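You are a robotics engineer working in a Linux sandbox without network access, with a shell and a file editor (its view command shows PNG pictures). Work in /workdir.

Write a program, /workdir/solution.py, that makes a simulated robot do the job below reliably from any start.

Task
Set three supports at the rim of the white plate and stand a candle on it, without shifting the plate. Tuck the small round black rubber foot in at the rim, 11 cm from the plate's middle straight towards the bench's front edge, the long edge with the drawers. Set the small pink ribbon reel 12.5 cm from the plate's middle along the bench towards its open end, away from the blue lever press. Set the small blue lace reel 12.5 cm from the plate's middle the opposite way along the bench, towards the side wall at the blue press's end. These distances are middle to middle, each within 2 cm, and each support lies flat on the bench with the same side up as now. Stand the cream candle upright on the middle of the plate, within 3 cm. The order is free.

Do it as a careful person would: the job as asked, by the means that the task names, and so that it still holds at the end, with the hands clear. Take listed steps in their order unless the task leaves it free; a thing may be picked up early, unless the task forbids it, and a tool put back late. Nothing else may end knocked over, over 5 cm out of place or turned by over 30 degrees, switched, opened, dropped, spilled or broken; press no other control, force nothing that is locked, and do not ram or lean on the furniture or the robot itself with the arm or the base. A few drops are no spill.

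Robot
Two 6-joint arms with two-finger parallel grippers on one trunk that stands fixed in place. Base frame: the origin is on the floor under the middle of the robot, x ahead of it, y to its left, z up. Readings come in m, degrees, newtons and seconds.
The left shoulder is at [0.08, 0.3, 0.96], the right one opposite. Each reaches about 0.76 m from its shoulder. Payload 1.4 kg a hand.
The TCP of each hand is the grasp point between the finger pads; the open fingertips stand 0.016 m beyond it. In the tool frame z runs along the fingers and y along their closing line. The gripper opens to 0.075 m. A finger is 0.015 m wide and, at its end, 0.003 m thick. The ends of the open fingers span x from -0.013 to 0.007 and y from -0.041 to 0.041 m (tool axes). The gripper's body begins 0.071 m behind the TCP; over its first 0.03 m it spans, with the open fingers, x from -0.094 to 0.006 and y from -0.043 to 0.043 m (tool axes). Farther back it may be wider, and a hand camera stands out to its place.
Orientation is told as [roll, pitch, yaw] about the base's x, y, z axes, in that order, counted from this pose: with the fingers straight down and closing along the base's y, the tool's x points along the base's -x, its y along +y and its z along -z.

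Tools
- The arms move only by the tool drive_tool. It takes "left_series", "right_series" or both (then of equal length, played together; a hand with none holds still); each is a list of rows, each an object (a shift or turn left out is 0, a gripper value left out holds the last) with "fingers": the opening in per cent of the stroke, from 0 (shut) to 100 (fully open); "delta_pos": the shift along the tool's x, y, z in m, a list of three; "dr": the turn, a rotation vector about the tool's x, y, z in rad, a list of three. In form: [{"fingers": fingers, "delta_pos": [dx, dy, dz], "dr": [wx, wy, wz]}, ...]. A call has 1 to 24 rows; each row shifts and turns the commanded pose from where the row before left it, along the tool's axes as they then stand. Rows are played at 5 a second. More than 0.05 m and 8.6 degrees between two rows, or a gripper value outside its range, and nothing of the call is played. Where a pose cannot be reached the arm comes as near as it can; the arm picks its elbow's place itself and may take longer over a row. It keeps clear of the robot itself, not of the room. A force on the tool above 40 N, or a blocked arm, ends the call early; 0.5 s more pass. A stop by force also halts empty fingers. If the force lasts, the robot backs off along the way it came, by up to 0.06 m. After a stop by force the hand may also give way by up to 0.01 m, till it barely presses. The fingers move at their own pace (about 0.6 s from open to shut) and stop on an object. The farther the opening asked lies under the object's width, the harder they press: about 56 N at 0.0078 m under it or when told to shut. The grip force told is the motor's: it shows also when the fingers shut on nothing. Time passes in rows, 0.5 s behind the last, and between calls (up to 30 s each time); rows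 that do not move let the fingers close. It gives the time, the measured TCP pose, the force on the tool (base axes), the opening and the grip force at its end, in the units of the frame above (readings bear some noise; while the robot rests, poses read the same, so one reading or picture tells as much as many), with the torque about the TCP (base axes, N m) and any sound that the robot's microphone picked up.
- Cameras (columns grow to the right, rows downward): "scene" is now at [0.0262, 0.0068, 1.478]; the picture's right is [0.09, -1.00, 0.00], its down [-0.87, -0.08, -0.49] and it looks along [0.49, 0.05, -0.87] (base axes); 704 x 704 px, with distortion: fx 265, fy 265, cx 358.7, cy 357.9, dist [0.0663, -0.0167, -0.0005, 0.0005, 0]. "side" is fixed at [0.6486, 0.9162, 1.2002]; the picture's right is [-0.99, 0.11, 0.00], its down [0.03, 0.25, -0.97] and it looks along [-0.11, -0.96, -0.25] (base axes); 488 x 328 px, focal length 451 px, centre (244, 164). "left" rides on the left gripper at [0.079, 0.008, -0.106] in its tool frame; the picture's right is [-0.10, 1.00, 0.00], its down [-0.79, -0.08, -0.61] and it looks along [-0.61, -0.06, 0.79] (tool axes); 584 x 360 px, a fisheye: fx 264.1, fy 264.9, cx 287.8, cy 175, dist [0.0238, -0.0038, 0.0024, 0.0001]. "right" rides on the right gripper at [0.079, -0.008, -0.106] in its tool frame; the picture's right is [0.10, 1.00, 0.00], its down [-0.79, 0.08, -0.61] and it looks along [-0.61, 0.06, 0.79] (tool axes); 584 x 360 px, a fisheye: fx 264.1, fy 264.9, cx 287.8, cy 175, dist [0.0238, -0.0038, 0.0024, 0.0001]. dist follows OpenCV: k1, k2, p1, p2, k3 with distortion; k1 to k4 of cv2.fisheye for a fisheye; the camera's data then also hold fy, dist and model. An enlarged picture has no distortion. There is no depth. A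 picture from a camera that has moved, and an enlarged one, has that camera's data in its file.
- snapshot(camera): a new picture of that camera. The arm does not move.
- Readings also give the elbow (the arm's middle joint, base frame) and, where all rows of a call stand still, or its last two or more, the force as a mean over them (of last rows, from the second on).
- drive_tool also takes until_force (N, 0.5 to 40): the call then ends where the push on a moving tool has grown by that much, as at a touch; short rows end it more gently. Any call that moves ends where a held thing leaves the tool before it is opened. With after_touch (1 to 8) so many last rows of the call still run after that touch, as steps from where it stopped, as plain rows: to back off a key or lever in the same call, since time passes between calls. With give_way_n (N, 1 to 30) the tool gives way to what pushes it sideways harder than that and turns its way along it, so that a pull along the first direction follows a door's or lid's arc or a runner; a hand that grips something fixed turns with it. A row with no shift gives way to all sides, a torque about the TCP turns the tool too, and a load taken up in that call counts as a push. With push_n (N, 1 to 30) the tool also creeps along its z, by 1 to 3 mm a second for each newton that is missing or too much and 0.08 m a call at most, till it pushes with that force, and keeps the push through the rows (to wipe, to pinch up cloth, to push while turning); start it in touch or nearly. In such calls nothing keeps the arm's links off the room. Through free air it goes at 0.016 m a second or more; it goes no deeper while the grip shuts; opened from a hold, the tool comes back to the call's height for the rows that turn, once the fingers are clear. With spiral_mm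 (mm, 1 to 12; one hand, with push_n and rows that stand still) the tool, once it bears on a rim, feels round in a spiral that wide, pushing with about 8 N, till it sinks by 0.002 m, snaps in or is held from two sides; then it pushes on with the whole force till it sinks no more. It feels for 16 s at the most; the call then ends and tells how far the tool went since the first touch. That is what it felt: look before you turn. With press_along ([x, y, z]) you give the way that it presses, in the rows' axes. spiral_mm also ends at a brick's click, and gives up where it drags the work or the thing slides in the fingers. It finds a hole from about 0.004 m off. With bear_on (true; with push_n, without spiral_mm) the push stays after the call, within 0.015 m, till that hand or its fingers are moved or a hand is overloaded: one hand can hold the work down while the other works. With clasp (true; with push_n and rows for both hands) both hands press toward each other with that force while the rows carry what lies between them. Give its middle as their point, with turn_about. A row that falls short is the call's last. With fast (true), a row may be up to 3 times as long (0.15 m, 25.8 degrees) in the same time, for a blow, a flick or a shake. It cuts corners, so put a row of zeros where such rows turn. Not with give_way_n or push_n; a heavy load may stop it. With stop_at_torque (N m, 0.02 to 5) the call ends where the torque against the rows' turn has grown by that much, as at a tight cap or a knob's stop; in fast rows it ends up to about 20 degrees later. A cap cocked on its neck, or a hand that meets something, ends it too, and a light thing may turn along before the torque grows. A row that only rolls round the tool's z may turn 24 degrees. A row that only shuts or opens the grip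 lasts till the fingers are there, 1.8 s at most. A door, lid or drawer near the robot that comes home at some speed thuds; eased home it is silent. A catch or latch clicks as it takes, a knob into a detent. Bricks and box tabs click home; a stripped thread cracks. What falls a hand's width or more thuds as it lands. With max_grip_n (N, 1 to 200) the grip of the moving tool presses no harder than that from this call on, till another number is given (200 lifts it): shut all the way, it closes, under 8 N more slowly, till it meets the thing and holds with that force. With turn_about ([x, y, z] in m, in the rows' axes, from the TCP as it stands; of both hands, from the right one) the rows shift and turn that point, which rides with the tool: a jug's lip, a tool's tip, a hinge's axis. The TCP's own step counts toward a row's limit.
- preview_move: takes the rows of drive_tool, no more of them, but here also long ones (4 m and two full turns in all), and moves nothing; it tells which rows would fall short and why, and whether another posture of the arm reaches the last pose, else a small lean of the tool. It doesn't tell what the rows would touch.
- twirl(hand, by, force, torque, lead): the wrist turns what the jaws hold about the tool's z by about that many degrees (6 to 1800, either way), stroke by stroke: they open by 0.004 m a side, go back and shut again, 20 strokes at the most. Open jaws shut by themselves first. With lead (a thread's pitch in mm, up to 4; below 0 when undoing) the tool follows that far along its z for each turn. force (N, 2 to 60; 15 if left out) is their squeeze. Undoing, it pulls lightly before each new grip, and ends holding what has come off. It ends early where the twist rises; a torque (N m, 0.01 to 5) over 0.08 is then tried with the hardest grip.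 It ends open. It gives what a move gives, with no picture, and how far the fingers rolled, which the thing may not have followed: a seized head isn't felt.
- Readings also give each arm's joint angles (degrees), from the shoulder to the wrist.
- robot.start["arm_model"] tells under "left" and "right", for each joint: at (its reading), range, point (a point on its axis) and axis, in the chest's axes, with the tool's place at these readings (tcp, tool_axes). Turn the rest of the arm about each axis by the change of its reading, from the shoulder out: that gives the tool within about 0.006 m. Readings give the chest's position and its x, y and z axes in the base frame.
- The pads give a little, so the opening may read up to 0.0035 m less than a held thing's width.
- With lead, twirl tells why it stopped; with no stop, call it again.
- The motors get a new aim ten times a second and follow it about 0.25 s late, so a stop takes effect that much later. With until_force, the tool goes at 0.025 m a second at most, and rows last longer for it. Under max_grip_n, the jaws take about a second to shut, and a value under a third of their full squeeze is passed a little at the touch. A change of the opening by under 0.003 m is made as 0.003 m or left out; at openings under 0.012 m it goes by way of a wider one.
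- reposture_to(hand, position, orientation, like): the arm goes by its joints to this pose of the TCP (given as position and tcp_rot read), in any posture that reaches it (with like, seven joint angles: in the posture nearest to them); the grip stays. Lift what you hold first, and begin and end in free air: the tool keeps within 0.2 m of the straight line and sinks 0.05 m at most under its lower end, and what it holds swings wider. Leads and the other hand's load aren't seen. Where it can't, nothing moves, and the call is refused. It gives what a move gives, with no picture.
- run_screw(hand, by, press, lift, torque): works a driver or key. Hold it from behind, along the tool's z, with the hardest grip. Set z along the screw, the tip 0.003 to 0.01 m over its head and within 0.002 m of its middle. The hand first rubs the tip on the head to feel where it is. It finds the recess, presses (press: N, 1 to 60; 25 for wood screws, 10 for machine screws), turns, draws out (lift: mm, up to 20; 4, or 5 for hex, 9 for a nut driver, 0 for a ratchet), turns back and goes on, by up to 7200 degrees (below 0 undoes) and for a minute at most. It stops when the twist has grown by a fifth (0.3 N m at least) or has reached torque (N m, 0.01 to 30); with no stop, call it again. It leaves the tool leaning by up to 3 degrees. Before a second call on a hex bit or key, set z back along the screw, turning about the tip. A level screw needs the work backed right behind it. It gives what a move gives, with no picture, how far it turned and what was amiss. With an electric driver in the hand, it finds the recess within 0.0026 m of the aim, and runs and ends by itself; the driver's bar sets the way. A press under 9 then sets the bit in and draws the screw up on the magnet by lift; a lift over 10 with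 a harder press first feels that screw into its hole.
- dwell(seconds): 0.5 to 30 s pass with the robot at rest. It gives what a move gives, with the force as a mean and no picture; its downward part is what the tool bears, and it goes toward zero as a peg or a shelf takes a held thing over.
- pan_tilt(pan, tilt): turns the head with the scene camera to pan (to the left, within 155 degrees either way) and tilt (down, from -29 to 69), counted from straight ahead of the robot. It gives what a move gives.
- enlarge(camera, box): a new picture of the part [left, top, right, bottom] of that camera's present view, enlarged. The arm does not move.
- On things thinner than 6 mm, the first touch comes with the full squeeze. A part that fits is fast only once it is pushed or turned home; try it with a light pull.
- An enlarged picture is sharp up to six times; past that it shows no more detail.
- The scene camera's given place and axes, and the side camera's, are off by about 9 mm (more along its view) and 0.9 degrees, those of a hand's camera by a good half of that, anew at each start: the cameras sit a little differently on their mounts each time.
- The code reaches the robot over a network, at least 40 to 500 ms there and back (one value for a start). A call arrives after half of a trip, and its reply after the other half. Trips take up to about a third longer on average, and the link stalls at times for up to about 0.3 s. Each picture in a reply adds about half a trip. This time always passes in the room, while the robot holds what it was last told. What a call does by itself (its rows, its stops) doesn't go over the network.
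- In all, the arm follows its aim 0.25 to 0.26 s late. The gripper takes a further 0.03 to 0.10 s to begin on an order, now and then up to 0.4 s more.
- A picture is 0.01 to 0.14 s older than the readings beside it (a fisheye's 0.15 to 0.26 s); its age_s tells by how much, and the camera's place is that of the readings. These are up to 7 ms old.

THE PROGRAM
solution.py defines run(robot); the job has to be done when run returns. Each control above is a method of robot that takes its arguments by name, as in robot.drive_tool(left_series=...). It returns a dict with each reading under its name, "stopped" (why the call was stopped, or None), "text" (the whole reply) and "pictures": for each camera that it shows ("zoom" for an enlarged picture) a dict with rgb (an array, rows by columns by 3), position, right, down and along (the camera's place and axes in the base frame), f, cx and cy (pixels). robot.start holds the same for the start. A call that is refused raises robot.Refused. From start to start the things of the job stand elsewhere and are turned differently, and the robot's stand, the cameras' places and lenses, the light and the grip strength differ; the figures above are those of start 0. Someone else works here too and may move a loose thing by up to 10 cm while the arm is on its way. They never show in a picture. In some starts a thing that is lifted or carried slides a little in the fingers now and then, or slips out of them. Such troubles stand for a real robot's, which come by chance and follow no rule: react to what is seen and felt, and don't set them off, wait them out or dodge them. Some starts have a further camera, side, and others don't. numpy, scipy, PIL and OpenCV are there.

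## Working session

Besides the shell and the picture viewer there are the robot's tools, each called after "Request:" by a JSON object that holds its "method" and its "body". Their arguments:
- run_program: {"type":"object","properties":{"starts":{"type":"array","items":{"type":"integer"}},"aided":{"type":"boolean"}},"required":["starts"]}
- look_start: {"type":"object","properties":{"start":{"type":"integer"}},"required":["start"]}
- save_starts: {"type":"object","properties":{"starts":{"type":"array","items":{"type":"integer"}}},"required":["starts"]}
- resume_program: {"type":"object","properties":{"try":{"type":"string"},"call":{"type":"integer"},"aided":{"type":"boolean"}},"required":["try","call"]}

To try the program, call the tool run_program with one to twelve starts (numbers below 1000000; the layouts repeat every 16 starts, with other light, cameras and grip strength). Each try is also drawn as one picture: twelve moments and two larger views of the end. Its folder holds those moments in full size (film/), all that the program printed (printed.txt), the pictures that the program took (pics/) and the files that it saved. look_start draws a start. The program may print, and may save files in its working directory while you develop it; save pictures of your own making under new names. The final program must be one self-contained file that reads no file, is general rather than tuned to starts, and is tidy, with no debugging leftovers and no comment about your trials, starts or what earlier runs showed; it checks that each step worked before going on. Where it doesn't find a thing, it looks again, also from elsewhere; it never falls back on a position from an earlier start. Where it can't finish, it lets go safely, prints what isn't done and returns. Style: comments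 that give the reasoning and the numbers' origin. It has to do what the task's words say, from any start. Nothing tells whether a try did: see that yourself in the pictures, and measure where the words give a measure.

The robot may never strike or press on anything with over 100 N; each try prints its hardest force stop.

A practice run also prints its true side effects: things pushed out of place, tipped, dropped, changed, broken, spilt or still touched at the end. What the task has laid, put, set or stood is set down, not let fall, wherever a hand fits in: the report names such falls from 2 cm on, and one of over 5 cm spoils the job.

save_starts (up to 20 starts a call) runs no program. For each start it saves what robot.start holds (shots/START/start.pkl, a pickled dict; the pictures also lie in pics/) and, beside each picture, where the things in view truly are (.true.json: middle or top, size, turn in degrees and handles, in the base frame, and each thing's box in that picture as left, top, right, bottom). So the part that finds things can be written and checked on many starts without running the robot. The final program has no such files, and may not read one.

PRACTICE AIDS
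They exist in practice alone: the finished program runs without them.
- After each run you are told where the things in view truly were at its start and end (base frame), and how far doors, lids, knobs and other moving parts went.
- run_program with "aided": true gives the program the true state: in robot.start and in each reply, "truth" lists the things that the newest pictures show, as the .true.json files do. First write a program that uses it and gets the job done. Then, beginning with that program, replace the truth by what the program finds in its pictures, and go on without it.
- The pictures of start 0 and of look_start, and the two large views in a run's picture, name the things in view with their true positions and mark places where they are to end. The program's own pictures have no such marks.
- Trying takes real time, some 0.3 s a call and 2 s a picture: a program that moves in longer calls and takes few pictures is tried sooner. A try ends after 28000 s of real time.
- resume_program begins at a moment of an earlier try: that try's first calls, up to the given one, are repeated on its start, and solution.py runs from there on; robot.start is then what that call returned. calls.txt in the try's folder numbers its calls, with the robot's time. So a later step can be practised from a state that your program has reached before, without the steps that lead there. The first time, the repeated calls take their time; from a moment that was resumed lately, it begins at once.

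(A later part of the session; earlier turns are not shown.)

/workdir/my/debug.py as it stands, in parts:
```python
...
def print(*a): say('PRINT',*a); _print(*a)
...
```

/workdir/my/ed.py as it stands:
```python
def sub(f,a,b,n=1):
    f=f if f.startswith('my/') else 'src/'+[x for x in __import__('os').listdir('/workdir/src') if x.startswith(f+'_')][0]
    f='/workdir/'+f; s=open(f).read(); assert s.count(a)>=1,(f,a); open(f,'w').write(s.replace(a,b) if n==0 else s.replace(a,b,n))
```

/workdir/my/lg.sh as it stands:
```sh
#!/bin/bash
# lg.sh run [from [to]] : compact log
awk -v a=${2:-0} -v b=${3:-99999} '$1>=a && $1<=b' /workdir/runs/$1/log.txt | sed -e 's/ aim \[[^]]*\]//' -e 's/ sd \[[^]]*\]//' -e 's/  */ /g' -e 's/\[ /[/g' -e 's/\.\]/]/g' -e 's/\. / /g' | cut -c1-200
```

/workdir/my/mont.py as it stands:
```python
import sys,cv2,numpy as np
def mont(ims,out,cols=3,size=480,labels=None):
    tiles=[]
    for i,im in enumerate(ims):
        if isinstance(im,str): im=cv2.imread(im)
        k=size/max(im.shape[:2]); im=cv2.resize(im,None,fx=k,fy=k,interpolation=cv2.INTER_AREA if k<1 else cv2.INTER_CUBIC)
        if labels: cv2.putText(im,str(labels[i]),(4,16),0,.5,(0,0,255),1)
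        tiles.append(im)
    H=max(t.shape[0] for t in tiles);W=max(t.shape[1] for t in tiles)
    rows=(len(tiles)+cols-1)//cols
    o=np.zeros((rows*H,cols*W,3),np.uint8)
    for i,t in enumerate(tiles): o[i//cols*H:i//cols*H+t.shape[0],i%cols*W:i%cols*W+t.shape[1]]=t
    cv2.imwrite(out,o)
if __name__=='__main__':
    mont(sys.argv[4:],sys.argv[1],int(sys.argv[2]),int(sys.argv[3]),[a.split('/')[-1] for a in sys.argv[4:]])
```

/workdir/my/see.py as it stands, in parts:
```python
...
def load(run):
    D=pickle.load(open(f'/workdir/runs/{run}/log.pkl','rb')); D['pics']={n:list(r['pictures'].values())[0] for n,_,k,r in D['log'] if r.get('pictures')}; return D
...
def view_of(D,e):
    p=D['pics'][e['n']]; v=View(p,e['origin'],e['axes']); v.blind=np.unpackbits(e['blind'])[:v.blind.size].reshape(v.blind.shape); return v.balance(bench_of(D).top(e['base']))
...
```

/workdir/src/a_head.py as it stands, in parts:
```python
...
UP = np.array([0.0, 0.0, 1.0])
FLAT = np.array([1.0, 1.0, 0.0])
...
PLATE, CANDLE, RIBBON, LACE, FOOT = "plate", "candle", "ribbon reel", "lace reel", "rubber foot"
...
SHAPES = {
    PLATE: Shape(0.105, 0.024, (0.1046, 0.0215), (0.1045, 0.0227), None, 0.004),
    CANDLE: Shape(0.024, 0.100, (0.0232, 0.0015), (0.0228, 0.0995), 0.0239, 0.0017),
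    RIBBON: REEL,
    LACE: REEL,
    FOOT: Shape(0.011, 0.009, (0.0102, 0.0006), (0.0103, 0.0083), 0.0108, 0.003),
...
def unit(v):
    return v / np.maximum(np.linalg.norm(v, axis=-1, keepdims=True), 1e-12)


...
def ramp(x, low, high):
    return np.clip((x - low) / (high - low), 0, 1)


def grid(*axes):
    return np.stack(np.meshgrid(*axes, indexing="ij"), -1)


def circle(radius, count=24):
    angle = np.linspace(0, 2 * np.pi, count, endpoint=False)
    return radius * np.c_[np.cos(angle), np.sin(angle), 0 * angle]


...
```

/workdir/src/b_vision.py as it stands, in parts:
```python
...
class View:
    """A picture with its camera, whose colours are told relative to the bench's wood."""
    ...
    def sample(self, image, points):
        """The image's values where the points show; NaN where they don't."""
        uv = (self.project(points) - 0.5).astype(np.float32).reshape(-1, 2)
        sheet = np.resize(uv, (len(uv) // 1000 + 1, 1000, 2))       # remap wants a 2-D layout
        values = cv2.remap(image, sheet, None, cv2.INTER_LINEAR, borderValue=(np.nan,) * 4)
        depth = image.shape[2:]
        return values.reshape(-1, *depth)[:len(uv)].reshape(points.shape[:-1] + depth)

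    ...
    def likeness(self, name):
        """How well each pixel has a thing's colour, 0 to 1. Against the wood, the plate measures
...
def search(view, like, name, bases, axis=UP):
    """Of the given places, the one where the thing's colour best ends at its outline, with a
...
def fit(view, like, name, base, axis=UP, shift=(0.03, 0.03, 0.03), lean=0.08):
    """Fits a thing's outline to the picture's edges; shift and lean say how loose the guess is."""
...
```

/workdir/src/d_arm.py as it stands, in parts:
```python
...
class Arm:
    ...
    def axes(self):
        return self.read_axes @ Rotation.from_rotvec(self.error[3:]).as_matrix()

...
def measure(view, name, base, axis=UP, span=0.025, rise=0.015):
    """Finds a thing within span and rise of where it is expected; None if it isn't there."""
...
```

```bash
cd /workdir && cat my/see.py && python3 my/see.py 011_start6 111 129 146 200 && cp my/m.png my/m1.png && python3 my/see.py 011_start9 111
```

```text
# usage: see.py run calls... : redraws (and refits with the present code) the sightings
import sys,warnings; sys.path.insert(0,'/workdir/my')
import pickle,numpy as np,cv2
from mont import mont
exec(''.join(open('/workdir/src/'+f).read() for f in('a_head.py','b_vision.py','c_bench.py','d_arm.py')))
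np.set_printoptions(suppress=True,linewidth=200,precision=1)
def load(run):
    D=pickle.load(open(f'/workdir/runs/{run}/log.pkl','rb')); D['pics']={n:list(r['pictures'].values())[0] for n,_,k,r in D['log'] if r.get('pictures')}; return D
class Replay:
    def __init__(s,log): s.log=list(log)
    def pan_tilt(s,**k): pass
    def snapshot(s,**k): return s.log.pop(0)[3]
    enlarge=snapshot
def bench_of(D):
    if 'bench' not in D:
        i=[e[1] for e in D['log']].index('pan_tilt'); D['bench']=Bench(Replay(D['log'][i+1:i+5])); D['bench'].survey()
    return D['bench']
def view_of(D,e):
    p=D['pics'][e['n']]; v=View(p,e['origin'],e['axes']); v.blind=np.unpackbits(e['blind'])[:v.blind.size].reshape(v.blind.shape); return v.balance(bench_of(D).top(e['base']))
def draw(v,im,name,base,axis,col):
    for p in v.project(outline(name,base,axis,v.origin,20)[0]): cv2.circle(im,tuple(int(round(a-.5)) for a in np.clip(p,-9e3,9e3)),1,col,-1)
def picture(v,e,f):
    im=v.picture['rgb'][:,:,::-1].copy(); im[v.blind>0]=im[v.blind>0]*.6+[60,0,0]
    draw(v,im,e['name'],e['base'],e['args'][0] if e['args'] else UP,(0,0,255))
    if f: draw(v,im,e['name'],f[0],f[1],(0,200,0))
    return im
if __name__=='__main__':
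    ims=[];lab=[];like='-l' in sys.argv
    for a in sys.argv[1:]:
        if a=='-l': continue
        if 'start' in a: D=load(a); run=a; continue
        n,_,nm=a.partition(':')
        for e in D['seen']:
            if e['n']==int(n) and e['name'].startswith(nm):
                v=view_of(D,e); f=measure(v,e['name'],e['base'],*e['args'],**e['kw'])
                print(run,n,e['name'],f and ((f.base-e['base'])*1000,np.degrees(f.axis[:2]),round(f.seen,2),round(f.agree,2)))
                ims.append(picture(v,e,f or e['fit'])); lab.append(f'{run[4:]} {n} {e["name"]}')
                if like: ims.append((np.nan_to_num(v.likeness(e['name']),nan=.3)*255).astype(np.uint8)[...,None].repeat(3,-1)); lab.append('')
    mont(ims,'/workdir/my/m.png',2 if len(ims)<5 or like else 3,584 if len(ims)<5 else 480,lab)
011_start6 111 ribbon reel None
011_start6 129 ribbon reel None
011_start6 146 ribbon reel None
011_start6 200 ribbon reel None
011_start9 111 ribbon reel None
```

View /workdir/my/m1.png

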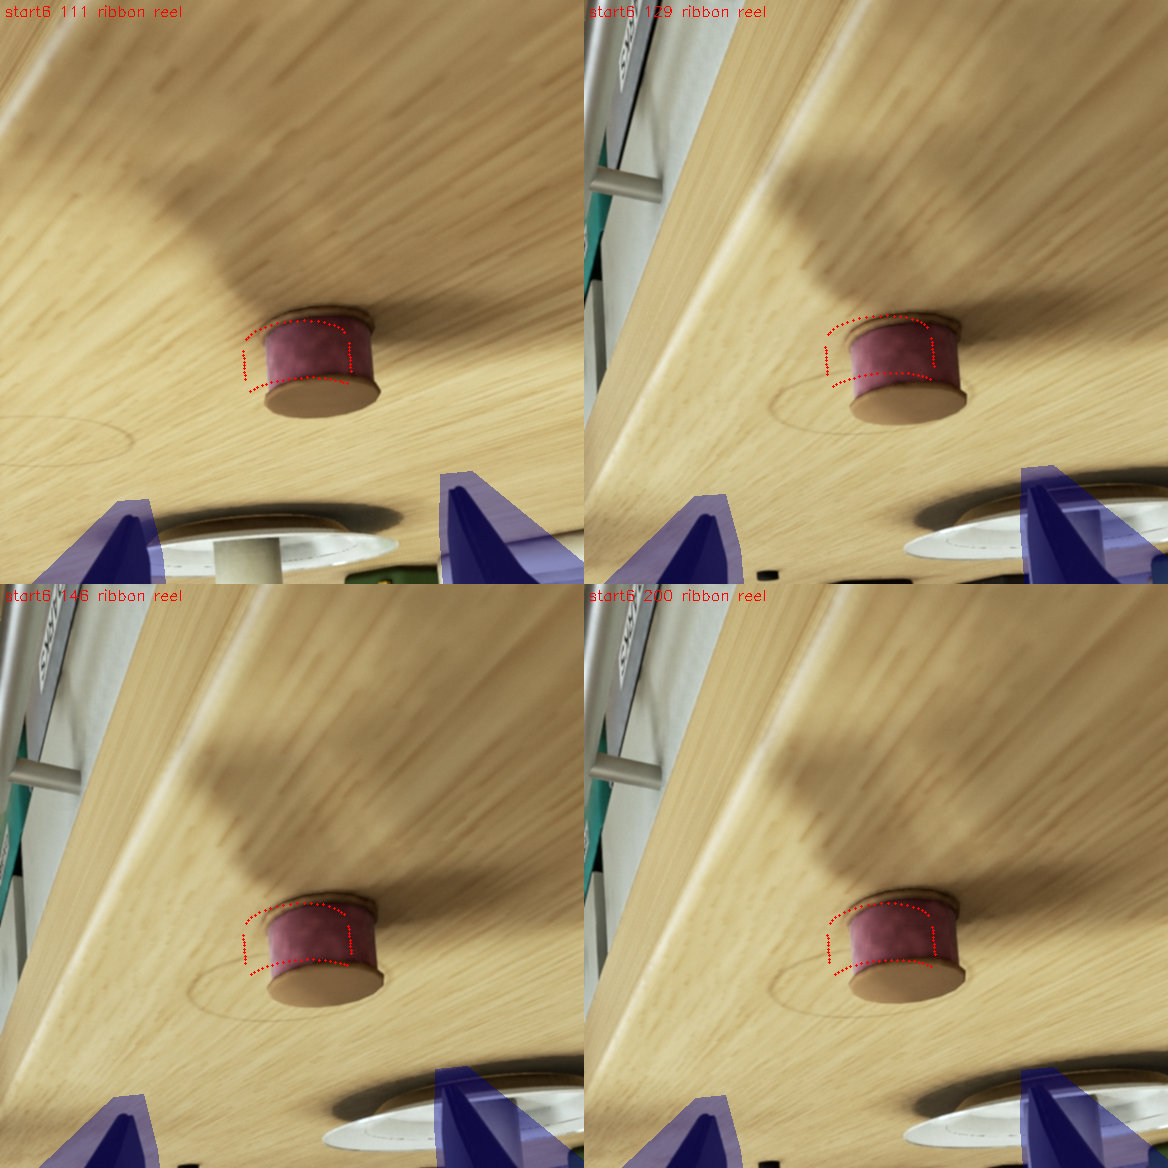

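```bash
cd /workdir && cat > my/t11.py <<'E'
# colour statistics of reel bands and of their surroundings, over all sightings
import sys; sys.argv=['x']+sys.argv[1:]
exec(open('/workdir/my/see.py').read().split("if __name__")[0])
import glob
name={'r':RIBBON,'l':LACE}[sys.argv[1]]
for run in sys.argv[2:]:
    try: D=load(run)
    except Exception as ex: continue
    out=[]
    for e in D['seen']:
        if e['name']!=name: continue
        try: v=view_of(D,e)
        except Exception: continue
        # loose likeness to locate it
        like=ramp(v.red,.1,.25)*ramp(v.blue,-.1,.05) if name==RIBBON else v.likeness(name)
        level=np.arange(-.03,.03,.003); g,sc=search(v,like,name,e['base']+grid(level,level,np.arange(-.02,.02,.003)).reshape(-1,3))
        if g is None or sc<.3: out.append('  #%d none %.2f'%(e['n'],sc)); continue
        f=fit(v,like,name,g)
        t=unit((v.origin-f.base)*FLAT); a=np.cross(UP,t)
        an=np.linspace(-1.1,1.1,21)[:,None,None]; z=np.linspace(.005,.013,5)[None,:,None]
        P=f.base+.0144*(np.cos(an)*t+np.sin(an)*a)+z*UP
        top=f.base+.02*UP+circle(.01); around=f.base+circle(.026,48)
        q=lambda im,P:np.nanpercentile(v.sample(im,P),[5,50,95])
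        np.set_printoptions(precision=2)
        out.append('  #%d %s band red %s blue %s light %s | top red %s blue %s | round red %s blue %s'%(e['n'],'OK' if e['ok'] else 'NO',q(v.red,P),q(v.blue,P),q(v.light,P)[1].round(2),q(v.red,top)[1].round(2),q(v.blue,top)[1].round(2),q(v.red,around)[[0,2]],q(v.blue,around)[[0,2]]))
    print(run); print('\n'.join(out[:3]))
E
ls runs; python3 my/t11.py r $(ls runs | grep -E '^(009|010|011)') 2>&1 | grep -v Warn | cut -c1-190
```

```text
002_start0
003_start0
004_start1
004_start12
004_start13
004_start3
004_start4
004_start6
005_start1
006_start1
007_start1
008_start12
008_start2
008_start3
009_start12
009_start14
009_start15
009_start2
010_start0
010_start14
010_start4
010_start5
011_start6
011_start7
011_start8
011_start9
009_start12
  #116 OK band red [0.18 0.36 0.46] blue [0.09 0.33 0.39] light -0.45 | top red 0.08 blue -0.07 | round red [0.01 0.4 ] blue [-0.08  0.36]
  #119 OK band red [0.22 0.37 0.52] blue [0.04 0.3  0.37] light -0.51 | top red 0.14 blue -0.22 | round red [0.01 0.43] blue [-0.07  0.35]
  #121 OK band red [0.22 0.37 0.54] blue [0.04 0.31 0.39] light -0.42 | top red 0.14 blue -0.22 | round red [-0.02  0.45] blue [-0.02  0.36]
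009_start14

009_start15
  #146 OK band red [0.2  0.35 0.44] blue [0.12 0.34 0.39] light -0.42 | top red 0.08 blue -0.06 | round red [0.01 0.36] blue [-0.09  0.38]
  #149 OK band red [0.2  0.36 0.48] blue [0.09 0.32 0.37] light -0.45 | top red 0.12 blue -0.16 | round red [0.01 0.39] blue [-0.07  0.35]
  #152 OK band red [0.19 0.36 0.48] blue [0.08 0.33 0.39] light -0.39 | top red 0.1 blue -0.19 | round red [-0.03  0.41] blue [-0.01  0.37]
009_start2
  #161 OK band red [0.26 0.37 0.4 ] blue [0.22 0.32 0.34] light -0.48 | top red 0.13 blue -0.1 | round red [-0.03  0.38] blue [-0.09  0.33]
  #163 OK band red [0.27 0.38 0.41] blue [0.19 0.33 0.35] light -0.54 | top red 0.13 blue -0.09 | round red [-0.03  0.39] blue [-0.08  0.34]
  #167 OK band red [0.24 0.35 0.38] blue [0.16 0.32 0.35] light -0.48 | top red 0.07 blue -0.06 | round red [0.01 0.37] blue [-0.07  0.33]
010_start0
  #103 OK band red [0.23 0.35 0.38] blue [0.28 0.34 0.37] light -0.43 | top red 0.11 blue -0.08 | round red [-0.    0.35] blue [-0.07  0.36]
  #106 OK band red [0.21 0.34 0.37] blue [0.22 0.34 0.37] light -0.42 | top red 0.09 blue -0.07 | round red [-0.03  0.36] blue [-0.06  0.36]
  #110 OK band red [0.22 0.34 0.37] blue [0.22 0.33 0.37] light -0.37 | top red 0.06 blue -0.04 | round red [0.01 0.35] blue [-0.04  0.36]
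010_start14
  #108 OK band red [0.2  0.35 0.46] blue [0.09 0.32 0.39] light -0.51 | top red 0.08 blue -0.06 | round red [0.01 0.38] blue [-0.12  0.36]
  #111 OK band red [0.22 0.35 0.47] blue [0.08 0.32 0.38] light -0.48 | top red 0.12 blue -0.15 | round red [0.01 0.41] blue [-0.1   0.35]
  #114 OK band red [0.18 0.36 0.51] blue [0.02 0.3  0.4 ] light -0.38 | top red 0.1 blue -0.16 | round red [-0.02  0.42] blue [-0.04  0.35]
010_start4
  #104 OK band red [0.19 0.33 0.38] blue [0.19 0.31 0.39] light -0.31 | top red 0.08 blue -0.08 | round red [-0.02  0.15] blue [-0.16  0.14]
  #108 OK band red [0.21 0.35 0.41] blue [0.13 0.28 0.36] light -0.32 | top red 0.11 blue -0.13 | round red [-0.06  0.31] blue [-0.19  0.28]
  #112 OK band red [0.24 0.37 0.41] blue [0.1  0.26 0.32] light -0.43 | top red 0.12 blue -0.18 | round red [-0.04  0.4 ] blue [-0.15  0.29]
010_start5
  #124 OK band red [0.17 0.31 0.35] blue [0.24 0.34 0.4 ] light -0.19 | top red 0.07 blue -0.05 | round red [-0.06  0.07] blue [-0.05  0.11]
  #127 OK band red [0.18 0.3  0.34] blue [0.23 0.35 0.39] light -0.07 | top red 0.07 blue -0.05 | round red [-0.09  0.18] blue [-0.05  0.22]
  #131 OK band red [0.17 0.3  0.33] blue [0.23 0.35 0.39] light -0.03 | top red 0.07 blue -0.05 | round red [-0.07  0.31] blue [-0.06  0.37]
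011_start6
  #111 NO band red [0.22 0.46 0.57] blue [0.04 0.13 0.32] light -1.01 | top red 0.12 blue -0.09 | round red [-0.02  0.52] blue [-0.15  0.26]
  #129 NO band red [0.24 0.47 0.56] blue [0.02 0.12 0.31] light -0.96 | top red 0.1 blue -0.07 | round red [-0.05  0.51] blue [-0.15  0.25]
  #146 NO band red [0.24 0.46 0.55] blue [0.02 0.13 0.32] light -0.92 | top red 0.1 blue -0.07 | round red [-0.05  0.5 ] blue [-0.15  0.27]
011_start7
  #128 OK band red [0.17 0.37 0.43] blue [0.13 0.29 0.35] light -0.47 | top red 0.1 blue -0.08 | round red [0.02 0.38] blue [-0.06  0.32]
  #131 none -1.00
  #150 OK band red [0.22 0.39 0.42] blue [0.16 0.26 0.29] light -0.49 | top red 0.17 blue -0.16 | round red [0.06 0.38] blue [-0.13  0.28]
011_start8
  #108 OK band red [0.19 0.34 0.4 ] blue [0.17 0.33 0.37] light -0.39 | top red 0.09 blue -0.07 | round red [0.01 0.37] blue [-0.07  0.35]
  #111 OK band red [0.2  0.35 0.41] blue [0.14 0.3  0.35] light -0.39 | top red 0.11 blue -0.13 | round red [0.02 0.38] blue [-0.07  0.32]
  #114 OK band red [0.21 0.36 0.43] blue [0.08 0.29 0.34] light -0.44 | top red 0.08 blue -0.09 | round red [0.01 0.39] blue [-0.06  0.3 ]
011_start9
  #111 NO band red [0.28 0.46 0.59] blue [0.01 0.13 0.28] light -1.03 | top red 0.11 blue -0.11 | round red [-0.05  0.52] blue [-0.16  0.25]
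  #129 OK band red [0.23 0.4  0.45] blue [0.19 0.25 0.28] light -0.63 | top red 0.15 blue -0.14 | round red [0.   0.41] blue [-0.12  0.29]
  #132 OK band red [0.21 0.38 0.43] blue [0.14 0.29 0.32] light -0.53 | top red 0.11 blue -0.13 | round red [-0.05  0.4 ] blue [-0.08  0.3 ]
```

```bash
cd /workdir && python3 my/t11.py l $(ls runs | grep -E '^(009|010|011)') 2>&1 | grep -v Warn | cut -c1-110; cat my/t9.py my/t10.py
```

```text
009_start12
  #163 OK band red [-0.64 -0.49 -0.2 ] blue [0.62 1.16 1.33] light -1.02 | top red 0.06 blue -0.06 | round red
  #165 OK band red [-0.65 -0.55 -0.21] blue [0.64 1.25 1.41] light -0.9 | top red 0.09 blue -0.16 | round red 
  #168 OK band red [-0.59 -0.48 -0.17] blue [0.6  1.21 1.37] light -1.14 | top red -0.02 blue 0.15 | round red
009_start14

009_start15
  #191 OK band red [-0.67 -0.5  -0.26] blue [0.74 1.2  1.41] light -1.14 | top red 0.07 blue -0.06 | round red
  #193 OK band red [-0.65 -0.47 -0.23] blue [0.72 1.17 1.33] light -1.16 | top red 0.12 blue -0.16 | round red
  #195 OK band red [-0.65 -0.5  -0.24] blue [0.7  1.2  1.33] light -1.12 | top red 0.1 blue -0.11 | round red 
009_start2
  #208 OK band red [-0.57 -0.41 -0.19] blue [0.69 1.11 1.28] light -1.22 | top red 0.08 blue -0.04 | round red
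  #212 OK band red [-0.61 -0.43 -0.21] blue [0.73 1.18 1.36] light -1.35 | top red 0.09 blue -0.04 | round red
  #216 OK band red [-0.7  -0.54 -0.28] blue [0.78 1.29 1.43] light -0.93 | top red 0.06 blue -0.06 | round red
010_start0
  #155 OK band red [-0.59 -0.49 -0.25] blue [0.74 1.14 1.28] light -0.89 | top red 0.03 blue -0.0 | round red 
  #158 OK band red [-0.63 -0.49 -0.24] blue [0.72 1.22 1.38] light -1.15 | top red 0.08 blue -0.06 | round red
  #161 OK band red [-0.63 -0.46 -0.21] blue [0.69 1.22 1.35] light -1.28 | top red 0.1 blue -0.12 | round red 
010_start14
  #152 OK band red [-0.58 -0.41 -0.23] blue [0.64 1.09 1.31] light -1.39 | top red 0.05 blue -0.0 | round red 
  #154 OK band red [-0.44 -0.34 -0.23] blue [0.67 0.98 1.18] light -1.59 | top red 0.06 blue -0.01 | round red
  #158 OK band red [-0.41 -0.28 -0.11] blue [0.46 0.9  1.13] light -1.71 | top red 0.29 blue -0.19 | round red
010_start4
  #159 OK band red [-0.64 -0.46 -0.25] blue [0.71 1.13 1.34] light -1.01 | top red 0.06 blue -0.02 | round red
  #161 OK band red [-0.61 -0.48 -0.24] blue [0.71 1.17 1.37] light -1.06 | top red 0.1 blue -0.12 | round red 
  #163 OK band red [-0.64 -0.51 -0.25] blue [0.75 1.2  1.37] light -1.15 | top red 0.17 blue -0.22 | round red
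010_start5
  #169 OK band red [-0.6  -0.46 -0.26] blue [0.74 1.14 1.31] light -0.75 | top red 0.07 blue -0.05 | round red
  #172 OK band red [-0.59 -0.46 -0.26] blue [0.76 1.13 1.29] light -0.8 | top red 0.07 blue -0.04 | round red 
  #175 OK band red [-0.59 -0.49 -0.26] blue [0.76 1.17 1.29] light -0.84 | top red 0.06 blue -0.03 | round red
011_start6

011_start7
  #196 OK band red [-0.61 -0.46 -0.28] blue [0.76 1.13 1.3 ] light -0.72 | top red 0.06 blue -0.02 | round red
  #200 OK band red [-0.63 -0.5  -0.27] blue [0.75 1.18 1.31] light -0.82 | top red 0.06 blue -0.04 | round red
  #204 OK band red [-0.63 -0.53 -0.26] blue [0.74 1.2  1.31] light -0.88 | top red 0.06 blue -0.02 | round red
011_start8
  #156 OK band red [-0.66 -0.49 -0.21] blue [0.63 1.18 1.36] light -1.07 | top red 0.06 blue -0.04 | round red
  #158 OK band red [-0.65 -0.5  -0.2 ] blue [0.62 1.21 1.4 ] light -1.13 | top red 0.06 blue -0.04 | round red
  #161 OK band red [-0.58 -0.46 -0.2 ] blue [0.63 1.19 1.33] light -1.12 | top red 0.13 blue -0.23 | round red
011_start9
  #191 OK band red [-0.64 -0.5  -0.27] blue [0.75 1.16 1.32] light -0.94 | top red 0.06 blue -0.05 | round red
  #209 OK band red [-0.65 -0.5  -0.27] blue [0.73 1.16 1.34] light -0.89 | top red 0.06 blue -0.06 | round red
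  #213 OK band red [-0.64 -0.48 -0.24] blue [0.7  1.18 1.36] light -1.02 | top red 0.09 blue -0.1 | round red 
# all logged candle sightings again, with the present code
import sys; sys.path.insert(0,'/workdir/my')
from see import *
name=sys.argv[1]
for run in sys.argv[2:]:
    D=load(run); out=[]
    for e in D['seen']:
        if not e['name'].startswith(name): continue
        v=view_of(D,e); tag=''
        if e['args'] and name=='cand':
            f=fit(v,v.likeness(CANDLE),CANDLE,e['base'],*e['args']); tag='h'
            if f.agree<.9: f=measure(v,e['name'],e['base'],*e['args'],**e['kw']); tag='H'
        else: f=measure(v,e['name'],e['base'],*e['args'],**e['kw'])
        out.append(f"{e['n']}{tag}:"+('NONE' if not f else '%.0f/%.0f'%(np.linalg.norm(f.base-e['base'])*1000,np.linalg.norm(f.base-e['fit'][0])*1000 if e['fit'] else -1)+('' if f.agree>.9 else '(%.2f)'%f.agree)))
    print(run,*out)
# best false finds in the surveys (true thing excluded)
import sys; sys.path.insert(0,'/workdir/my')
from sv import *
import see
s0=see.search; ims=[];lab=[]
for run in sys.argv[1:]:
    D=load(run); S=list(surveys(D))
    for n,k,log in (S[0],S[-1]):
        b=Bench(Replay(log)); b.survey(); true=dict(b.at); best={}
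        def s1(v,l,nm,bs,*a):
            if nm==PLATE: return s0(v,l,nm,bs,*a)
            r=s0(v,l,nm,bs[apart(bs,true[nm])>(.05 if nm==CANDLE else .025)],*a)
            if r[1]>best.get(nm,(-2,))[0]: best[nm]=(r[1],r[0],v,l)
            return r
        see.search=s1; Bench(Replay(log)).survey(); see.search=s0; o=[]
        for nm,(s,p,v,l) in best.items():
            if p is None or s<.3: continue
            f=fit(v,l,nm,p,shift=(.01,.01,.001),lean=.016); o.append(f"{nm[:4]} {s:.2f} a{f.agree:.2f} s{f.seen:.2f}")
            if s>(.6 if nm==CANDLE else .35):
                im=v.picture['rgb'][:,:,::-1].copy(); draw(v,im,nm,f.base,f.axis,(0,0,255)); u=v.project(p+[0,0,.03]).astype(int); im=cv2.copyMakeBorder(im,*[120]*4,0)[u[1]:u[1]+240,u[0]:u[0]+240]; ims.append(im); lab.append(f'{run[4:]} {nm[:4]} {s:.2f}')
        print(run,n,*o,sep=' | ')
if ims: mont(ims[:12],'/workdir/my/m.png',6,240,lab)
```

```bash
cd /workdir && my/lg.sh 011_start9 177 265 | cut -c1-170
```

```text
 177.9 #171 SURVEY [594 -102] ang 0.5 cand [2 -2] e[1.2 0 ] ribb [-2 3] e[0.3 0.4] lace [-148 29] e[3.3 -2.5] rubb [45 -207] e[4.2 -2.1]
 177.9 PLAN lace reel 5.7 right ('pick 0.0', array([15., 41]), 0.059) ('end 5.6', np.float64(63.0)) 0.3s
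 184.8 #173 mv r [538 -271 1013] [63 41] err [-1 -1.7 5.8] [-0.8 -0.6 -0.6] F [-8.7, 0.6, -3.6] w 58.9 st 0.4
 184.8 #174 see plate OK score 0.68 seen 0.97 agree 0.91 d [-12.3 19.8 9.1] lean [1.9 -2.8]
 184.8 cor plate False miss [12.3 -19.8 -9.1] [-2.8 -1.9] shift [-7.2 -0.5 8.3] twist [-1 -3.4 0.1]
 184.8 PRINT Setback: the right hand did not see the plate where it was.
 184.8 CLEAR
 187.1 #176 mv nudge 6 dz 2.9 off [0 0.3 2.9] Fz 1.3 w 71.0
 187.9 #177 mv nudge 6 dz 4.7 off [-1.3 -0.5 7.6] Fz -5.2 w 71.0
 189.3 !! 178 drive_tool None ['right hand out of reach, approached as far as the arm can: row 4 (row 4: joint 4 at its end (1 is at the shoulder); short by 0.014 m and 0
 190.2 #179 mv r [485 -293 1052] [62 40] err [4.1 0.4 -2 ] [-0.2 -0.8 0.1] F [-0.1, 0.4, -1.0] w 71.0 st 0.8
 194.0 #180 mv r [270 -580 1040] [-50 20] err [-1.2 1.6 -3.7] [1.1 -0.9 0.7] F [-3.5, 3.9, -3.3] w 71.0 st 0.0
 195.4 #185 SURVEY [590 -100] ang 0.5 cand [2 -2] e[1 -0] ribb [-1 4] e[1.2 1.1] lace [-148 30] e[3.2 -2 ] rubb [44 -207] e[3.4 -1.7]
 195.4 PLAN lace reel 5.6 right ('pick 0.4', array([7., 47]), 0.059) ('end 4.8', np.float64(72.0)) 0.3s
 202.6 #187 mv r [517 -273 1013] [72 44] err [-3.6 -3.8 7 ] [0.1 -0.7 -1.1] F [-9.0, 2.5, -4.9] w 58.9 st 0.6
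 202.6 #188 see plate OK score 0.67 seen 1.00 agree 0.93 d [-9.1 21.4 10.3] lean [2.2 -3.4]
 202.6 cor plate True miss [9.1 -21.4 -10.3] [-3.4 -2.2] shift [8.3 -17.9 4.9] twist [-1.2 -1.6 -4.5]
 205.1 #189 mv r [378 -203 1012] [7 47] err [3 4.2 -0.7] [1.4 -0.2 0.7] F [3.1, -0.6, 1.1] w 58.9 st 0.3
 206.5 #190 mv r [378 -203 934] [7 47] err [-0.7 -0.8 1.8] [-0.3 0.1 -0.3] F [0.1, -1.5, 3.4] w 58.9 st 0.3
 206.5 #191 see lace reel OK score 0.93 seen 1.00 agree 1.00 d [18.2 -19.1 -8.5] lean [0.5 4.6]
 206.5 cor lace reel False miss [-18.2 19.1 8.5] [4.6 -0.5] shift [8.3 -17.9 4.9] twist [-1.2 -1.6 -4.5]
 206.5 PRINT Setback: the lace reel is not where it was.
 206.5 CLEAR
 208.8 #193 mv nudge 6 dz -1.8 off [-2.4 -1 -1.8] Fz -3.0 w 71.0
 209.5 #194 mv nudge 6 dz 8.7 off [1.3 0.7 6.9] Fz -3.9 w 71.0
 211.1 #195 mv r [335 -209 982] [7 47] err [-0.3 -0.8 -1.5] [-0.1 0.5 0.3] F [0.9, -1.3, -2.7] w 71.0 st 2.1
 211.9 #196 mv r [335 -210 1012] [7 46] err [0.2 -0.3 0.7] [0.1 -0.2 -0.1] F [-0.8, -1.3, -3.8] w 71.0 st 2.0
 214.8 #197 mv r [270 -580 1040] [-50 20] err [2.1 2.1 -2.4] [0.1 -0.3 0.4] F [-4.2, 6.0, -4.4] w 71.0 st 0.0
 216.1 #202 SURVEY [592 -101] ang 0.5 cand [2 -2] e[1.1 0.1] ribb [-1 4] e[0.6 0.5] lace [-148 30] e[3.3 -2.2] rubb [45 -207] e[3.8 -2.1]
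 216.1 PLAN lace reel 4.3 right ('pick 0.1', array([7., 44]), 0.059) ('end 4.0', np.float64(71.0)) 0.3s
 223.3 #204 mv r [540 -271 1013] [71 44] err [-2.1 -3.2 10.4] [0 -1.2 -1.1] F [-1.1, -0.6, 0.8] w 58.9 st 0.1
 223.3 #205 see plate OK score 0.92 seen 1.00 agree 0.93 d [1 -0.6 -1.9] lean [0 -0.1]
 223.3 cor plate True miss [-1 0.6 1.9] [-0.1 -0 ] shift [7.4 -17 7.1] twist [-1.2 -1.5 -4.5]
 225.8 #206 mv r [384 -204 1013] [7 44] err [3.6 3 -2.5] [1.4 -0.5 0.7] F [-0.2, -0.7, -2.0] w 58.9 st 0.1
 227.2 #207 mv r [384 -204 937] [7 44] err [-3 -0.3 2.5] [-0.1 0.4 -0.1] F [-1.5, -2.6, 1.2] w 58.9 st 0.1
 228.0 #208 mv r [384 -204 937] [7 44] err [-0.2 -0.3 0.1] [-0.1 0.2 -0.3] F [-1.1, -0.5, 1.4] w 58.9 st 0.1
 228.0 #209 see lace reel OK score 0.93 seen 1.00 agree 1.00 d [13.7 -17.8 -4.9] lean [0.5 4.4]
 228.0 cor lace reel True miss [-13.7 17.8 4.9] [4.4 -0.5] shift [-4.2 2.1 11.3] twist [-0.5 -1.3 -3.2]
 229.7 #210 mv r [415 -200 905] [7 44] err [-2.4 0.8 -3.2] [-0.4 0.1 -0.2] F [-3.5, -0.2, 2.1] w 58.9 st 0.0
 230.5 #211 mv r [415 -200 905] [7 44] err [-1.3 0.3 -3.1] [0 0.3 0.2] F [-5.4, -0.3, -0.3] w 58.9 st 0.0
 231.3 #212 mv r [415 -200 905] [7 44] err [2.1 -0.3 0.6] [0.2 -0.2 0.1] F [-4.2, 0.3, -1.3] w 58.9 st 0.0
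 231.3 #213 see lace reel OK score 0.92 seen 1.00 agree 1.00 d [4.3 2.4 -2 ] lean [2.8 4.1]
 231.3 cor lace reel True miss [-4.3 -2.4 2 ] [4.1 -2.8] shift [-6.7 -0.6 12 ] twist [-1.1 -1.4 -3.5]
 232.8 #214 mv r [439 -197 879] [7 44] err [-2.5 0.3 0.7] [-0 0.3 0.4] F [-4.1, -0.7, -0.3] w 58.9 st 0.0
 233.6 #215 mv r [439 -197 879] [7 44] err [-0.2 0.6 -0.1] [-0 0.4 0.4] F [-4.2, -0.6, 1.2] w 58.9 st 0.0
 233.6 #216 see lace reel OK score 0.92 seen 1.00 agree 1.00 d [-0.7 0.1 1 ] lean [0 3.1]
 233.6 cor lace reel True miss [0.7 -0.1 -1 ] [3.1 -0 ] shift [-6.2 -0.8 11.1] twist [-1.2 -1.5 -3.4]
 238.0 #218 mv nudge 6 dz 0.2 off [-0.8 -0.2 0.2] Fz -2.1 w 31.0
 238.8 #219 mv nudge 6 dz 4.8 off [-0.4 -0.3 5 ] Fz -1.4 w 31.0
 239.6 #220 mv nudge 6 dz 5.1 off [0.8 0 10.1] Fz -3.6 w 31.0
 239.6 ROUTE hold [11.7 -0 16.7] end [0.1 -7 0 ] [71 44] h 0.020 len 0.17/0.16 3
 240.4 #221 mv r [442 -197 900] [7 44] err [0.8 -0.8 2 ] [0.1 -0.2 -0.2] F [1.9, 2.1, -2.6] w 30.7 st 0.0
 240.4 #222 pm False 0.92
 243.2 #223 mv r [504 -261 900] [39 44] err [0.1 0 5.6] [0.2 -0.9 -0.7] F [-5.7, 1.8, -2.2] w 30.7 st 0.0
 243.9 #224 mv r [504 -261 900] [39 44] err [0.7 0.2 0.2] [-0 -0 -0.1] F [-7.7, 0.1, -1.0] w 30.7 st 0.0
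 243.9 #225 pm False 0.93
 246.7 #226 mv r [592 -248 900] [71 44] err [-1.2 0.8 3.2] [-0.3 -0.5 -0 ] F [-8.8, 1.1, -1.7] w 30.7 st 0.0
 246.7 #227 pm False 0.93
 246.7 DOWN cost 7.1 open 0.048 hold [11.7 -0 16.7]
 248.0 #228 mv r [592 -236 888] [71 44] err [3.1 -1.3 4.5] [-0.1 -1 0.5] F [1.9, -0.4, 1.8] w 30.7 st 0.0
 248.8 #229 mv r [592 -236 888] [71 44] err [1.2 -0.9 -0.6] [0.2 0.1 -0.1] F [-0.7, -0.8, 1.3] w 30.7 st 0.0
 249.6 #230 mv nudge -2 dz -4.6 off [-0.6 1.1 2.8] Fz 1.9 w 30.7
 250.3 #231 mv nudge -2 dz -0.1 off [-0.5 0.7 2.7] Fz 2.5 w 30.7
 251.1 #232 mv nudge -2 dz 0.2 off [-0.5 0.2 2.9] Fz 2.4 w 30.7
 251.9 #233 mv nudge -2 dz 0.1 off [-0.4 -0.1 3 ] Fz 2.4 w 30.7
 252.6 #234 mv nudge 3 dz 0.0 off [0 0.6 0 ] Fz 0.5 w 30.7
 254.8 #236 mv nudge 6 dz -0.1 off [-1.5 -0.1 -0.1] Fz -0.9 w 47.7
 255.7 #237 mv nudge 6 dz 8.7 off [1.3 0.4 8.6] Fz -1.8 w 47.7
 257.8 #238 mv r [574 -289 942] [71 44] err [-0.5 -0.3 -14.5] [0 1.8 0.1] F [10.7, -2.6, 0.6] w 47.7 st 0.0
 262.4 #239 mv r [270 -580 1040] [-50 20] err [1.1 -2.3 5.1] [0.1 0 1.1] F [-1.0, 0.4, -1.5] w 47.7 st 0.0
 263.5 #244 SURVEY [592 -101] ang 0.5 cand [2 -2] e[1.2 -1 ] ribb [-1 3] e[0.7 0.3] lace [-13 4] e[3.2 -1.3] rubb [45 -207] e[3.9 -2.2]
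 263.5 PLAN rubber foot 7.3 right ('pick 0.0', array([-1., 41]), 0.049) ('end 7.2', np.float64(2.0)) 0.3s
```

```bash
cd /workdir && PYTHONPATH=my python3 - <<'E'
from ed import sub
sub('b','''            return ramp(self.red, 0.05, 0.17) * ramp(self.blue, 0.1, 0.24)''','''            return (ramp(self.red, 0.05, 0.17) * ramp(self.blue, -0.1, 0.05)
                    * ramp(self.red + self.blue, 0.25, 0.45))''')
sub('b','''band 1.0 in blue and -0.4 in red, and the foot -1.5 in light."""''','''band 1.0 in blue and -0.4 in red, and the foot -1.5 in light. In deep shadow only the wood
        lights a thing, which turns some of the pink band's blue into red."""''')
E
R=$(ls runs | grep -E '^(009|010|011)')
python3 my/t9.py ribb $R 2>&1 | grep -v Warn | cut -c1-200; python3 my/t10.py $R 2>&1 | grep -o 'ribb [^|]*' | sort | tail -5
python3 - <<'E'
import pickle
D=pickle.load(open('/workdir/runs/011_start9/log.pkl','rb'))
import pprint; pprint.pprint(D['start']['arm_model']['right'],width=160); print([k for k in D['log'][20][3]])
E
```

```text
009_start12 116:4/0 119:1/0 121:1/8
009_start14
009_start15 146:8/3 149:1/0 152:4/1
009_start2 161:5/0 163:2/0 167:1/2
010_start0 103:8/0 106:1/0 110:1/0
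010_start14 108:3/1 111:1/0 114:2/7
010_start4 104:8/0 108:2/0 112:1/0
010_start5 124:6/0 127:2/0 131:3/0
011_start6 111:6/-1 129:10/-1 146:9/-1 164:9/-1 183:8/-1 200:9/-1 218:8/-1 237:8/-1
011_start7 128:9/0 131:NONE 150:8/0 152:2/0 154:2/0
011_start8 108:8/0 111:2/0 114:1/0
011_start9 111:5/-1 129:9/0 132:5/0 135:3/1
ribb 0.33 a0.62 s1.00 
ribb 0.35 a0.68 s1.00 
{'at': [-41.39, 27.52, 0.0, 91.81, 60.15, 90.3, -41.05],
 'axis': [[0.0, 0.0, 1.0],
          [0.6612, 0.7502, 0.0],
          [0.0, 0.0, 0.0],
          [0.6612, 0.7502, 0.0],
          [0.6612, 0.7502, 0.0],
          [-0.7501, 0.6612, -0.0092],
          [0.0034, -0.01, -0.9999]],
 'point': [[0.06, -0.3, -0.0409],
           [0.075, -0.3132, 0.0],
           [0.075, -0.3132, 0.0],
           [0.1665, -0.3939, 0.2341],
           [0.3488, -0.5545, 0.1664],
           [0.3789, -0.5811, 0.0928],
           [0.3494, -0.5554, 0.0571]],
 'range': [[-148.0, 173.0], [-88.0, 118.0], [0.0, 0.0], [2.0, 175.0], [-88.0, 88.0], [2.0, 178.0], [-118.0, 118.0]],
 'slides': [False, False, False, False, False, False, False],
 'tcp': [0.3059, -0.5564, -0.074],
 'tool_axes': [[-1.0, 0.006, -0.0035], [0.0061, 0.9999, -0.01], [0.0034, -0.01, -0.9999]]}
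['stopped', 'text', 'clock', 'left_position', 'left_tcp_rot', 'left_wrist_force', 'left_torque', 'left_width', 'left_grip_force', 'left_joint angles', 'left_elbow', 'right_position', 'right_tcp_rot', 'right_wrist_force', 'right_torque', 'right_width', 'right_grip_force', 'right_joint angles', 'right_elbow', "left joints allow a turn about the tool's z of", 'chest position', 'chest axes', 'head pan, tilt', 'truth', 'pictures']
```

```bash
cd /workdir && cat > my/jm.py <<'E'
# data for a joint-wise error model
import sys; sys.path.insert(0,'/workdir/my')
from see import *
J=[0,1,3,4,5,6]
def joints(model,q):
    R=np.eye(3); t=np.zeros(3); ax=[];pt=[]
    for i in J:
        a=R@np.array(model['axis'][i]); p=R@np.array(model['point'][i])+t
        ax.append(a); pt.append(p+[0,0,.96])
        T=Rotation.from_rotvec(a*np.radians(q[i]-model['at'][i])).as_matrix()
        R=T@R; t=T@(t-p)+p
    return np.array(ax),np.array(pt),R@np.array(model['tcp'])+t+[0,0,.96]
def data(run):
    D=load(run); out={'left':[],'right':[]}; rep={n:(k,r) for n,_,k,r in D['log']}
    truth={}; T={}; dirs={}; last={s:None for s in out}; d={s:np.zeros(6) for s in out}
    for t in D['start'].get('truth',[]):
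        if 'centre' in t: truth[t['name']]=np.array(t['centre'])
    for n,_,k,r in D['log']:
        for t in r.get('truth',[]):
            if 'centre' in t: truth[t['name']]=np.array(t['centre'])
        T[n]=dict(truth)
        for s in out:
            if f'{s}_joint angles' in r:
                q=np.array(r[f'{s}_joint angles'])[J]
                if last[s] is not None: d[s]=np.clip(d[s]+(q-last[s])/.5,-1,1)
                last[s]=q
        dirs[n]={s:d[s].copy() for s in out}
    for e in D['seen']:
        if e.get('held') or e['args']: continue
        v=view_of(D,e); f=measure(v,e['name'],e['base'],**e['kw'])
        if not f or e['name'] not in T[e['n']]: continue
        k,r=rep[e['n']]; s=k['camera']; g=View(v.picture); turn=g.axes@v.axes.T
        q=r[f'{s}_joint angles']; ax,pt,tcp=joints(D['start']['arm_model'][s],q)
        RA=Rotation.from_euler('xyz',r[f'{s}_tcp_rot'],degrees=True).as_matrix()*[-1,1,-1]
        B=np.kron(np.eye(2),turn)
        out[s].append(dict(n=e['n'],name=e['name'],q=np.array(q)[J],ax=ax,pt=pt,place=np.array(r[f'{s}_position']),RA=RA,cam=g.origin,base=g.origin+turn@(f.base-v.origin),axis=turn@f.axis,cov=B@f.covariance@B.T,true=T[e['n']][e['name']]-[0,0,SHAPES[e['name']].height/2],map=e['base'],dir=dirs[e['n']][s],tcp=tcp))
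    return out
if __name__=='__main__':
    import os
    P='/workdir/my/jm.pkl'; A=pickle.load(open(P,'rb')) if os.path.exists(P) else {}
    for run in sys.argv[1:]:
        try: A[run]=data(run); print(run,[len(x) for x in A[run].values()])
        except Exception as ex: print(run,'fail',repr(ex))
    pickle.dump(A,open(P,'wb'))
E
python3 my/jm.py $(ls runs | grep -E '^(007|008|009|010|011)') 2>&1 | grep -v Warn
cat > my/jm2.py <<'E'
import pickle,numpy as np
from scipy.spatial.transform import Rotation
np.set_printoptions(suppress=True,linewidth=200,precision=1)
A=pickle.load(open('/workdir/my/jm.pkl','rb')); UP=np.array([0,0,1.])
def torque(s):   # rough gravity torque on each joint
    pt=s['pt']; m=[((pt[1]+pt[2])/2,1.3,1),((pt[2]+pt[3])/2,1.0,2),(pt[4],.5,3),((pt[5]+s['place'])/2,.9,5)]
    return np.array([sum(np.cross(c-pt[i],[0,0,-9.8*w])@s['ax'][i] for c,w,j in m if j>=i) for i in range(6)])
def design(s,parts):
    H=[];P=[]
    jb=np.r_[np.cross(s['ax'],s['base']-s['pt']).T,s['ax'].T[:2]]
    for p,sd in parts.items():
        if p=='joint': h=jb; sd=np.radians(sd)*np.ones(6)
        if p=='sag': h=jb*torque(s); sd=np.radians(sd)*np.ones(6)
        if p=='sgn': h=jb*np.tanh(torque(s)/.2); sd=np.radians(sd)*np.ones(6)
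        if p=='dir': h=jb*s['dir']; sd=np.radians(sd)*np.ones(6)
        if p=='shift': h=np.r_[np.eye(3),np.zeros((2,3))]; sd=sd*np.ones(3)
        if p=='tshift': h=np.r_[s['RA'],np.zeros((2,3))]; sd=sd*np.ones(3)
        if p=='twist': h=np.r_[np.cross(s['RA'].T,s['base']-s['place']).T,s['RA'][:2]]; sd=np.radians(sd)*np.ones(3)
        H.append(h);P.append(sd)
    return np.concatenate(H,1),np.concatenate(P)
def obs(s,key='true'):
    rad={'plate':.105,'candle':.024,'rubber foot':.011}.get(s['name'],.016)
    return np.r_[s[key]-s['base'],np.cross(s['axis'],UP)[:2]],s['cov'][:5,:5]+np.diag([.001]*3+[max(.0006/rad,.006)]*2)**2
def fitall(S,parts,key='true'):
    I=0;b=0
    for s in S:
        H,sd=design(s,parts); y,C=obs(s,key); W=np.linalg.inv(C); I=I+H.T@W@H; b=b+H.T@W@y
    return np.linalg.solve(I+np.diag(1/sd**2),b)
MODELS={'now':dict(shift=.015,twist=3),'now+t':dict(shift=.015,twist=3,tshift=.005),'joint':dict(joint=2,tshift=.005,twist=.5),'joint+shift':dict(joint=2,tshift=.005,twist=.5,shift=.004),'j+sag':dict(joint=2,tshift=.005,twist=.5,sag=.3),'j+dir':dict(joint=2,tshift=.005,twist=.5,dir=.5),'j+sgn':dict(joint=2,tshift=.005,twist=.5,sgn=.5),'all':dict(joint=2,tshift=.005,twist=.5,sag=.3,dir=.5,sgn=.5)}
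if __name__=='__main__':
  for nm,parts in MODELS.items():
    R=[];L=[]
    for run,X in A.items():
        for side,S in X.items():
            if len(S)<8: continue
            x=fitall(S,parts)
            for s in S:
                r=obs(s)[0]-design(s,parts)[0]@x; R.append(np.linalg.norm(r[:3])*1000)
                if s['name'] in('plate','candle'): L.append(np.degrees(np.linalg.norm(r[3:])))
    print(nm,'pos',np.percentile(R,[50,90,100]),'lean',np.percentile(L,[50,90,100]))
E
python3 my/jm2.py
```

```text
007_start1 fail KeyError('left_joint angles')
008_start12 fail KeyError('left_joint angles')
008_start2 fail KeyError('left_joint angles')
008_start3 fail KeyError('left_joint angles')
009_start12 fail KeyError('left_joint angles')
009_start14 fail KeyError('left_joint angles')
009_start15 fail KeyError('left_joint angles')
009_start2 fail KeyError('left_joint angles')
010_start0 fail KeyError('left_joint angles')
010_start14 fail KeyError('left_joint angles')
010_start4 fail KeyError('left_joint angles')
010_start5 fail KeyError('left_joint angles')
011_start6 fail KeyError('left_joint angles')
011_start7 fail KeyError('left_joint angles')
011_start8 fail KeyError('left_joint angles')
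011_start9 fail KeyError('left_joint angles')Traceback (most recent call last):
  File "/workdir/my/jm2.py", line 40, in <module>
    print(nm,'pos',np.percentile(R,[50,90,100]),'lean',np.percentile(L,[50,90,100]))
                   ~~~~~~~~~~~~~^^^^^^^^^^^^^^^
    return _quantile_unchecked(
        a, q, axis, out, overwrite_input, method, keepdims, weights)
    return _ureduce(a,
                    func=_quantile_ureduce_func,
    ...<5 lines>...
                    overwrite_input=overwrite_input,
                    method=method)
    r = func(a, **kwargs)
    result = _quantile(arr,
                       quantiles=q,
    ...<2 lines>...
                       out=out,
                       weights=wgt)
    slices_having_nans = np.isnan(arr[-1, ...])
                                  ~~~^^^^^^^^^
IndexError: index -1 is out of bounds for axis 0 with size 0
```

```bash
cd /workdir && python3 - <<'E'
s=open('my/jm.py').read()
s=s.replace("        T[n]=dict(truth)\n","        T[n]=dict(truth); cur.update(r); rep[n]=(k,dict(cur))\n").replace("    truth={};","    cur={}; truth={};")
open('my/jm.py','w').write(s)
E
python3 my/jm.py $(ls runs | grep -E '^(007|008|009|010|011)') 2>&1 | grep -v Warn | tr '\n' ' '; echo; python3 my/jm2.py
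```

```text
007_start1 [24, 22] 008_start12 [1, 1] 008_start2 [1, 1] 008_start3 [9, 9] 009_start12 [9, 9] 009_start14 [19, 1] 009_start15 [5, 17] 009_start2 [15, 9] 010_start0 [9, 9] 010_start14 [9, 9] 010_start4 [9, 9] 010_start5 [9, 9] 011_start6 [21, 1] 011_start7 [7, 13] 011_start8 [9, 9] 011_start9 [11, 12] 
now pos [ 4.9 10.7 48.1] lean [1.2 2.3 6.5]
now+t pos [ 3.   7.6 45.6] lean [1.  2.4 6.4]
joint pos [ 2.5  5.4 48.9] lean [0.6 1.6 5.7]
joint+shift pos [ 1.3  4.7 49.2] lean [0.4 1.3 5.8]
j+sag pos [ 2.1  5.1 49.6] lean [0.5 1.7 5.4]
j+dir pos [ 1.9  5.2 46.2] lean [0.6 1.6 5.4]
j+sgn pos [ 2.5  5.3 48.8] lean [0.6 1.6 5.7]
all pos [ 1.6  4.7 46.7] lean [0.5 1.6 5.3]
```

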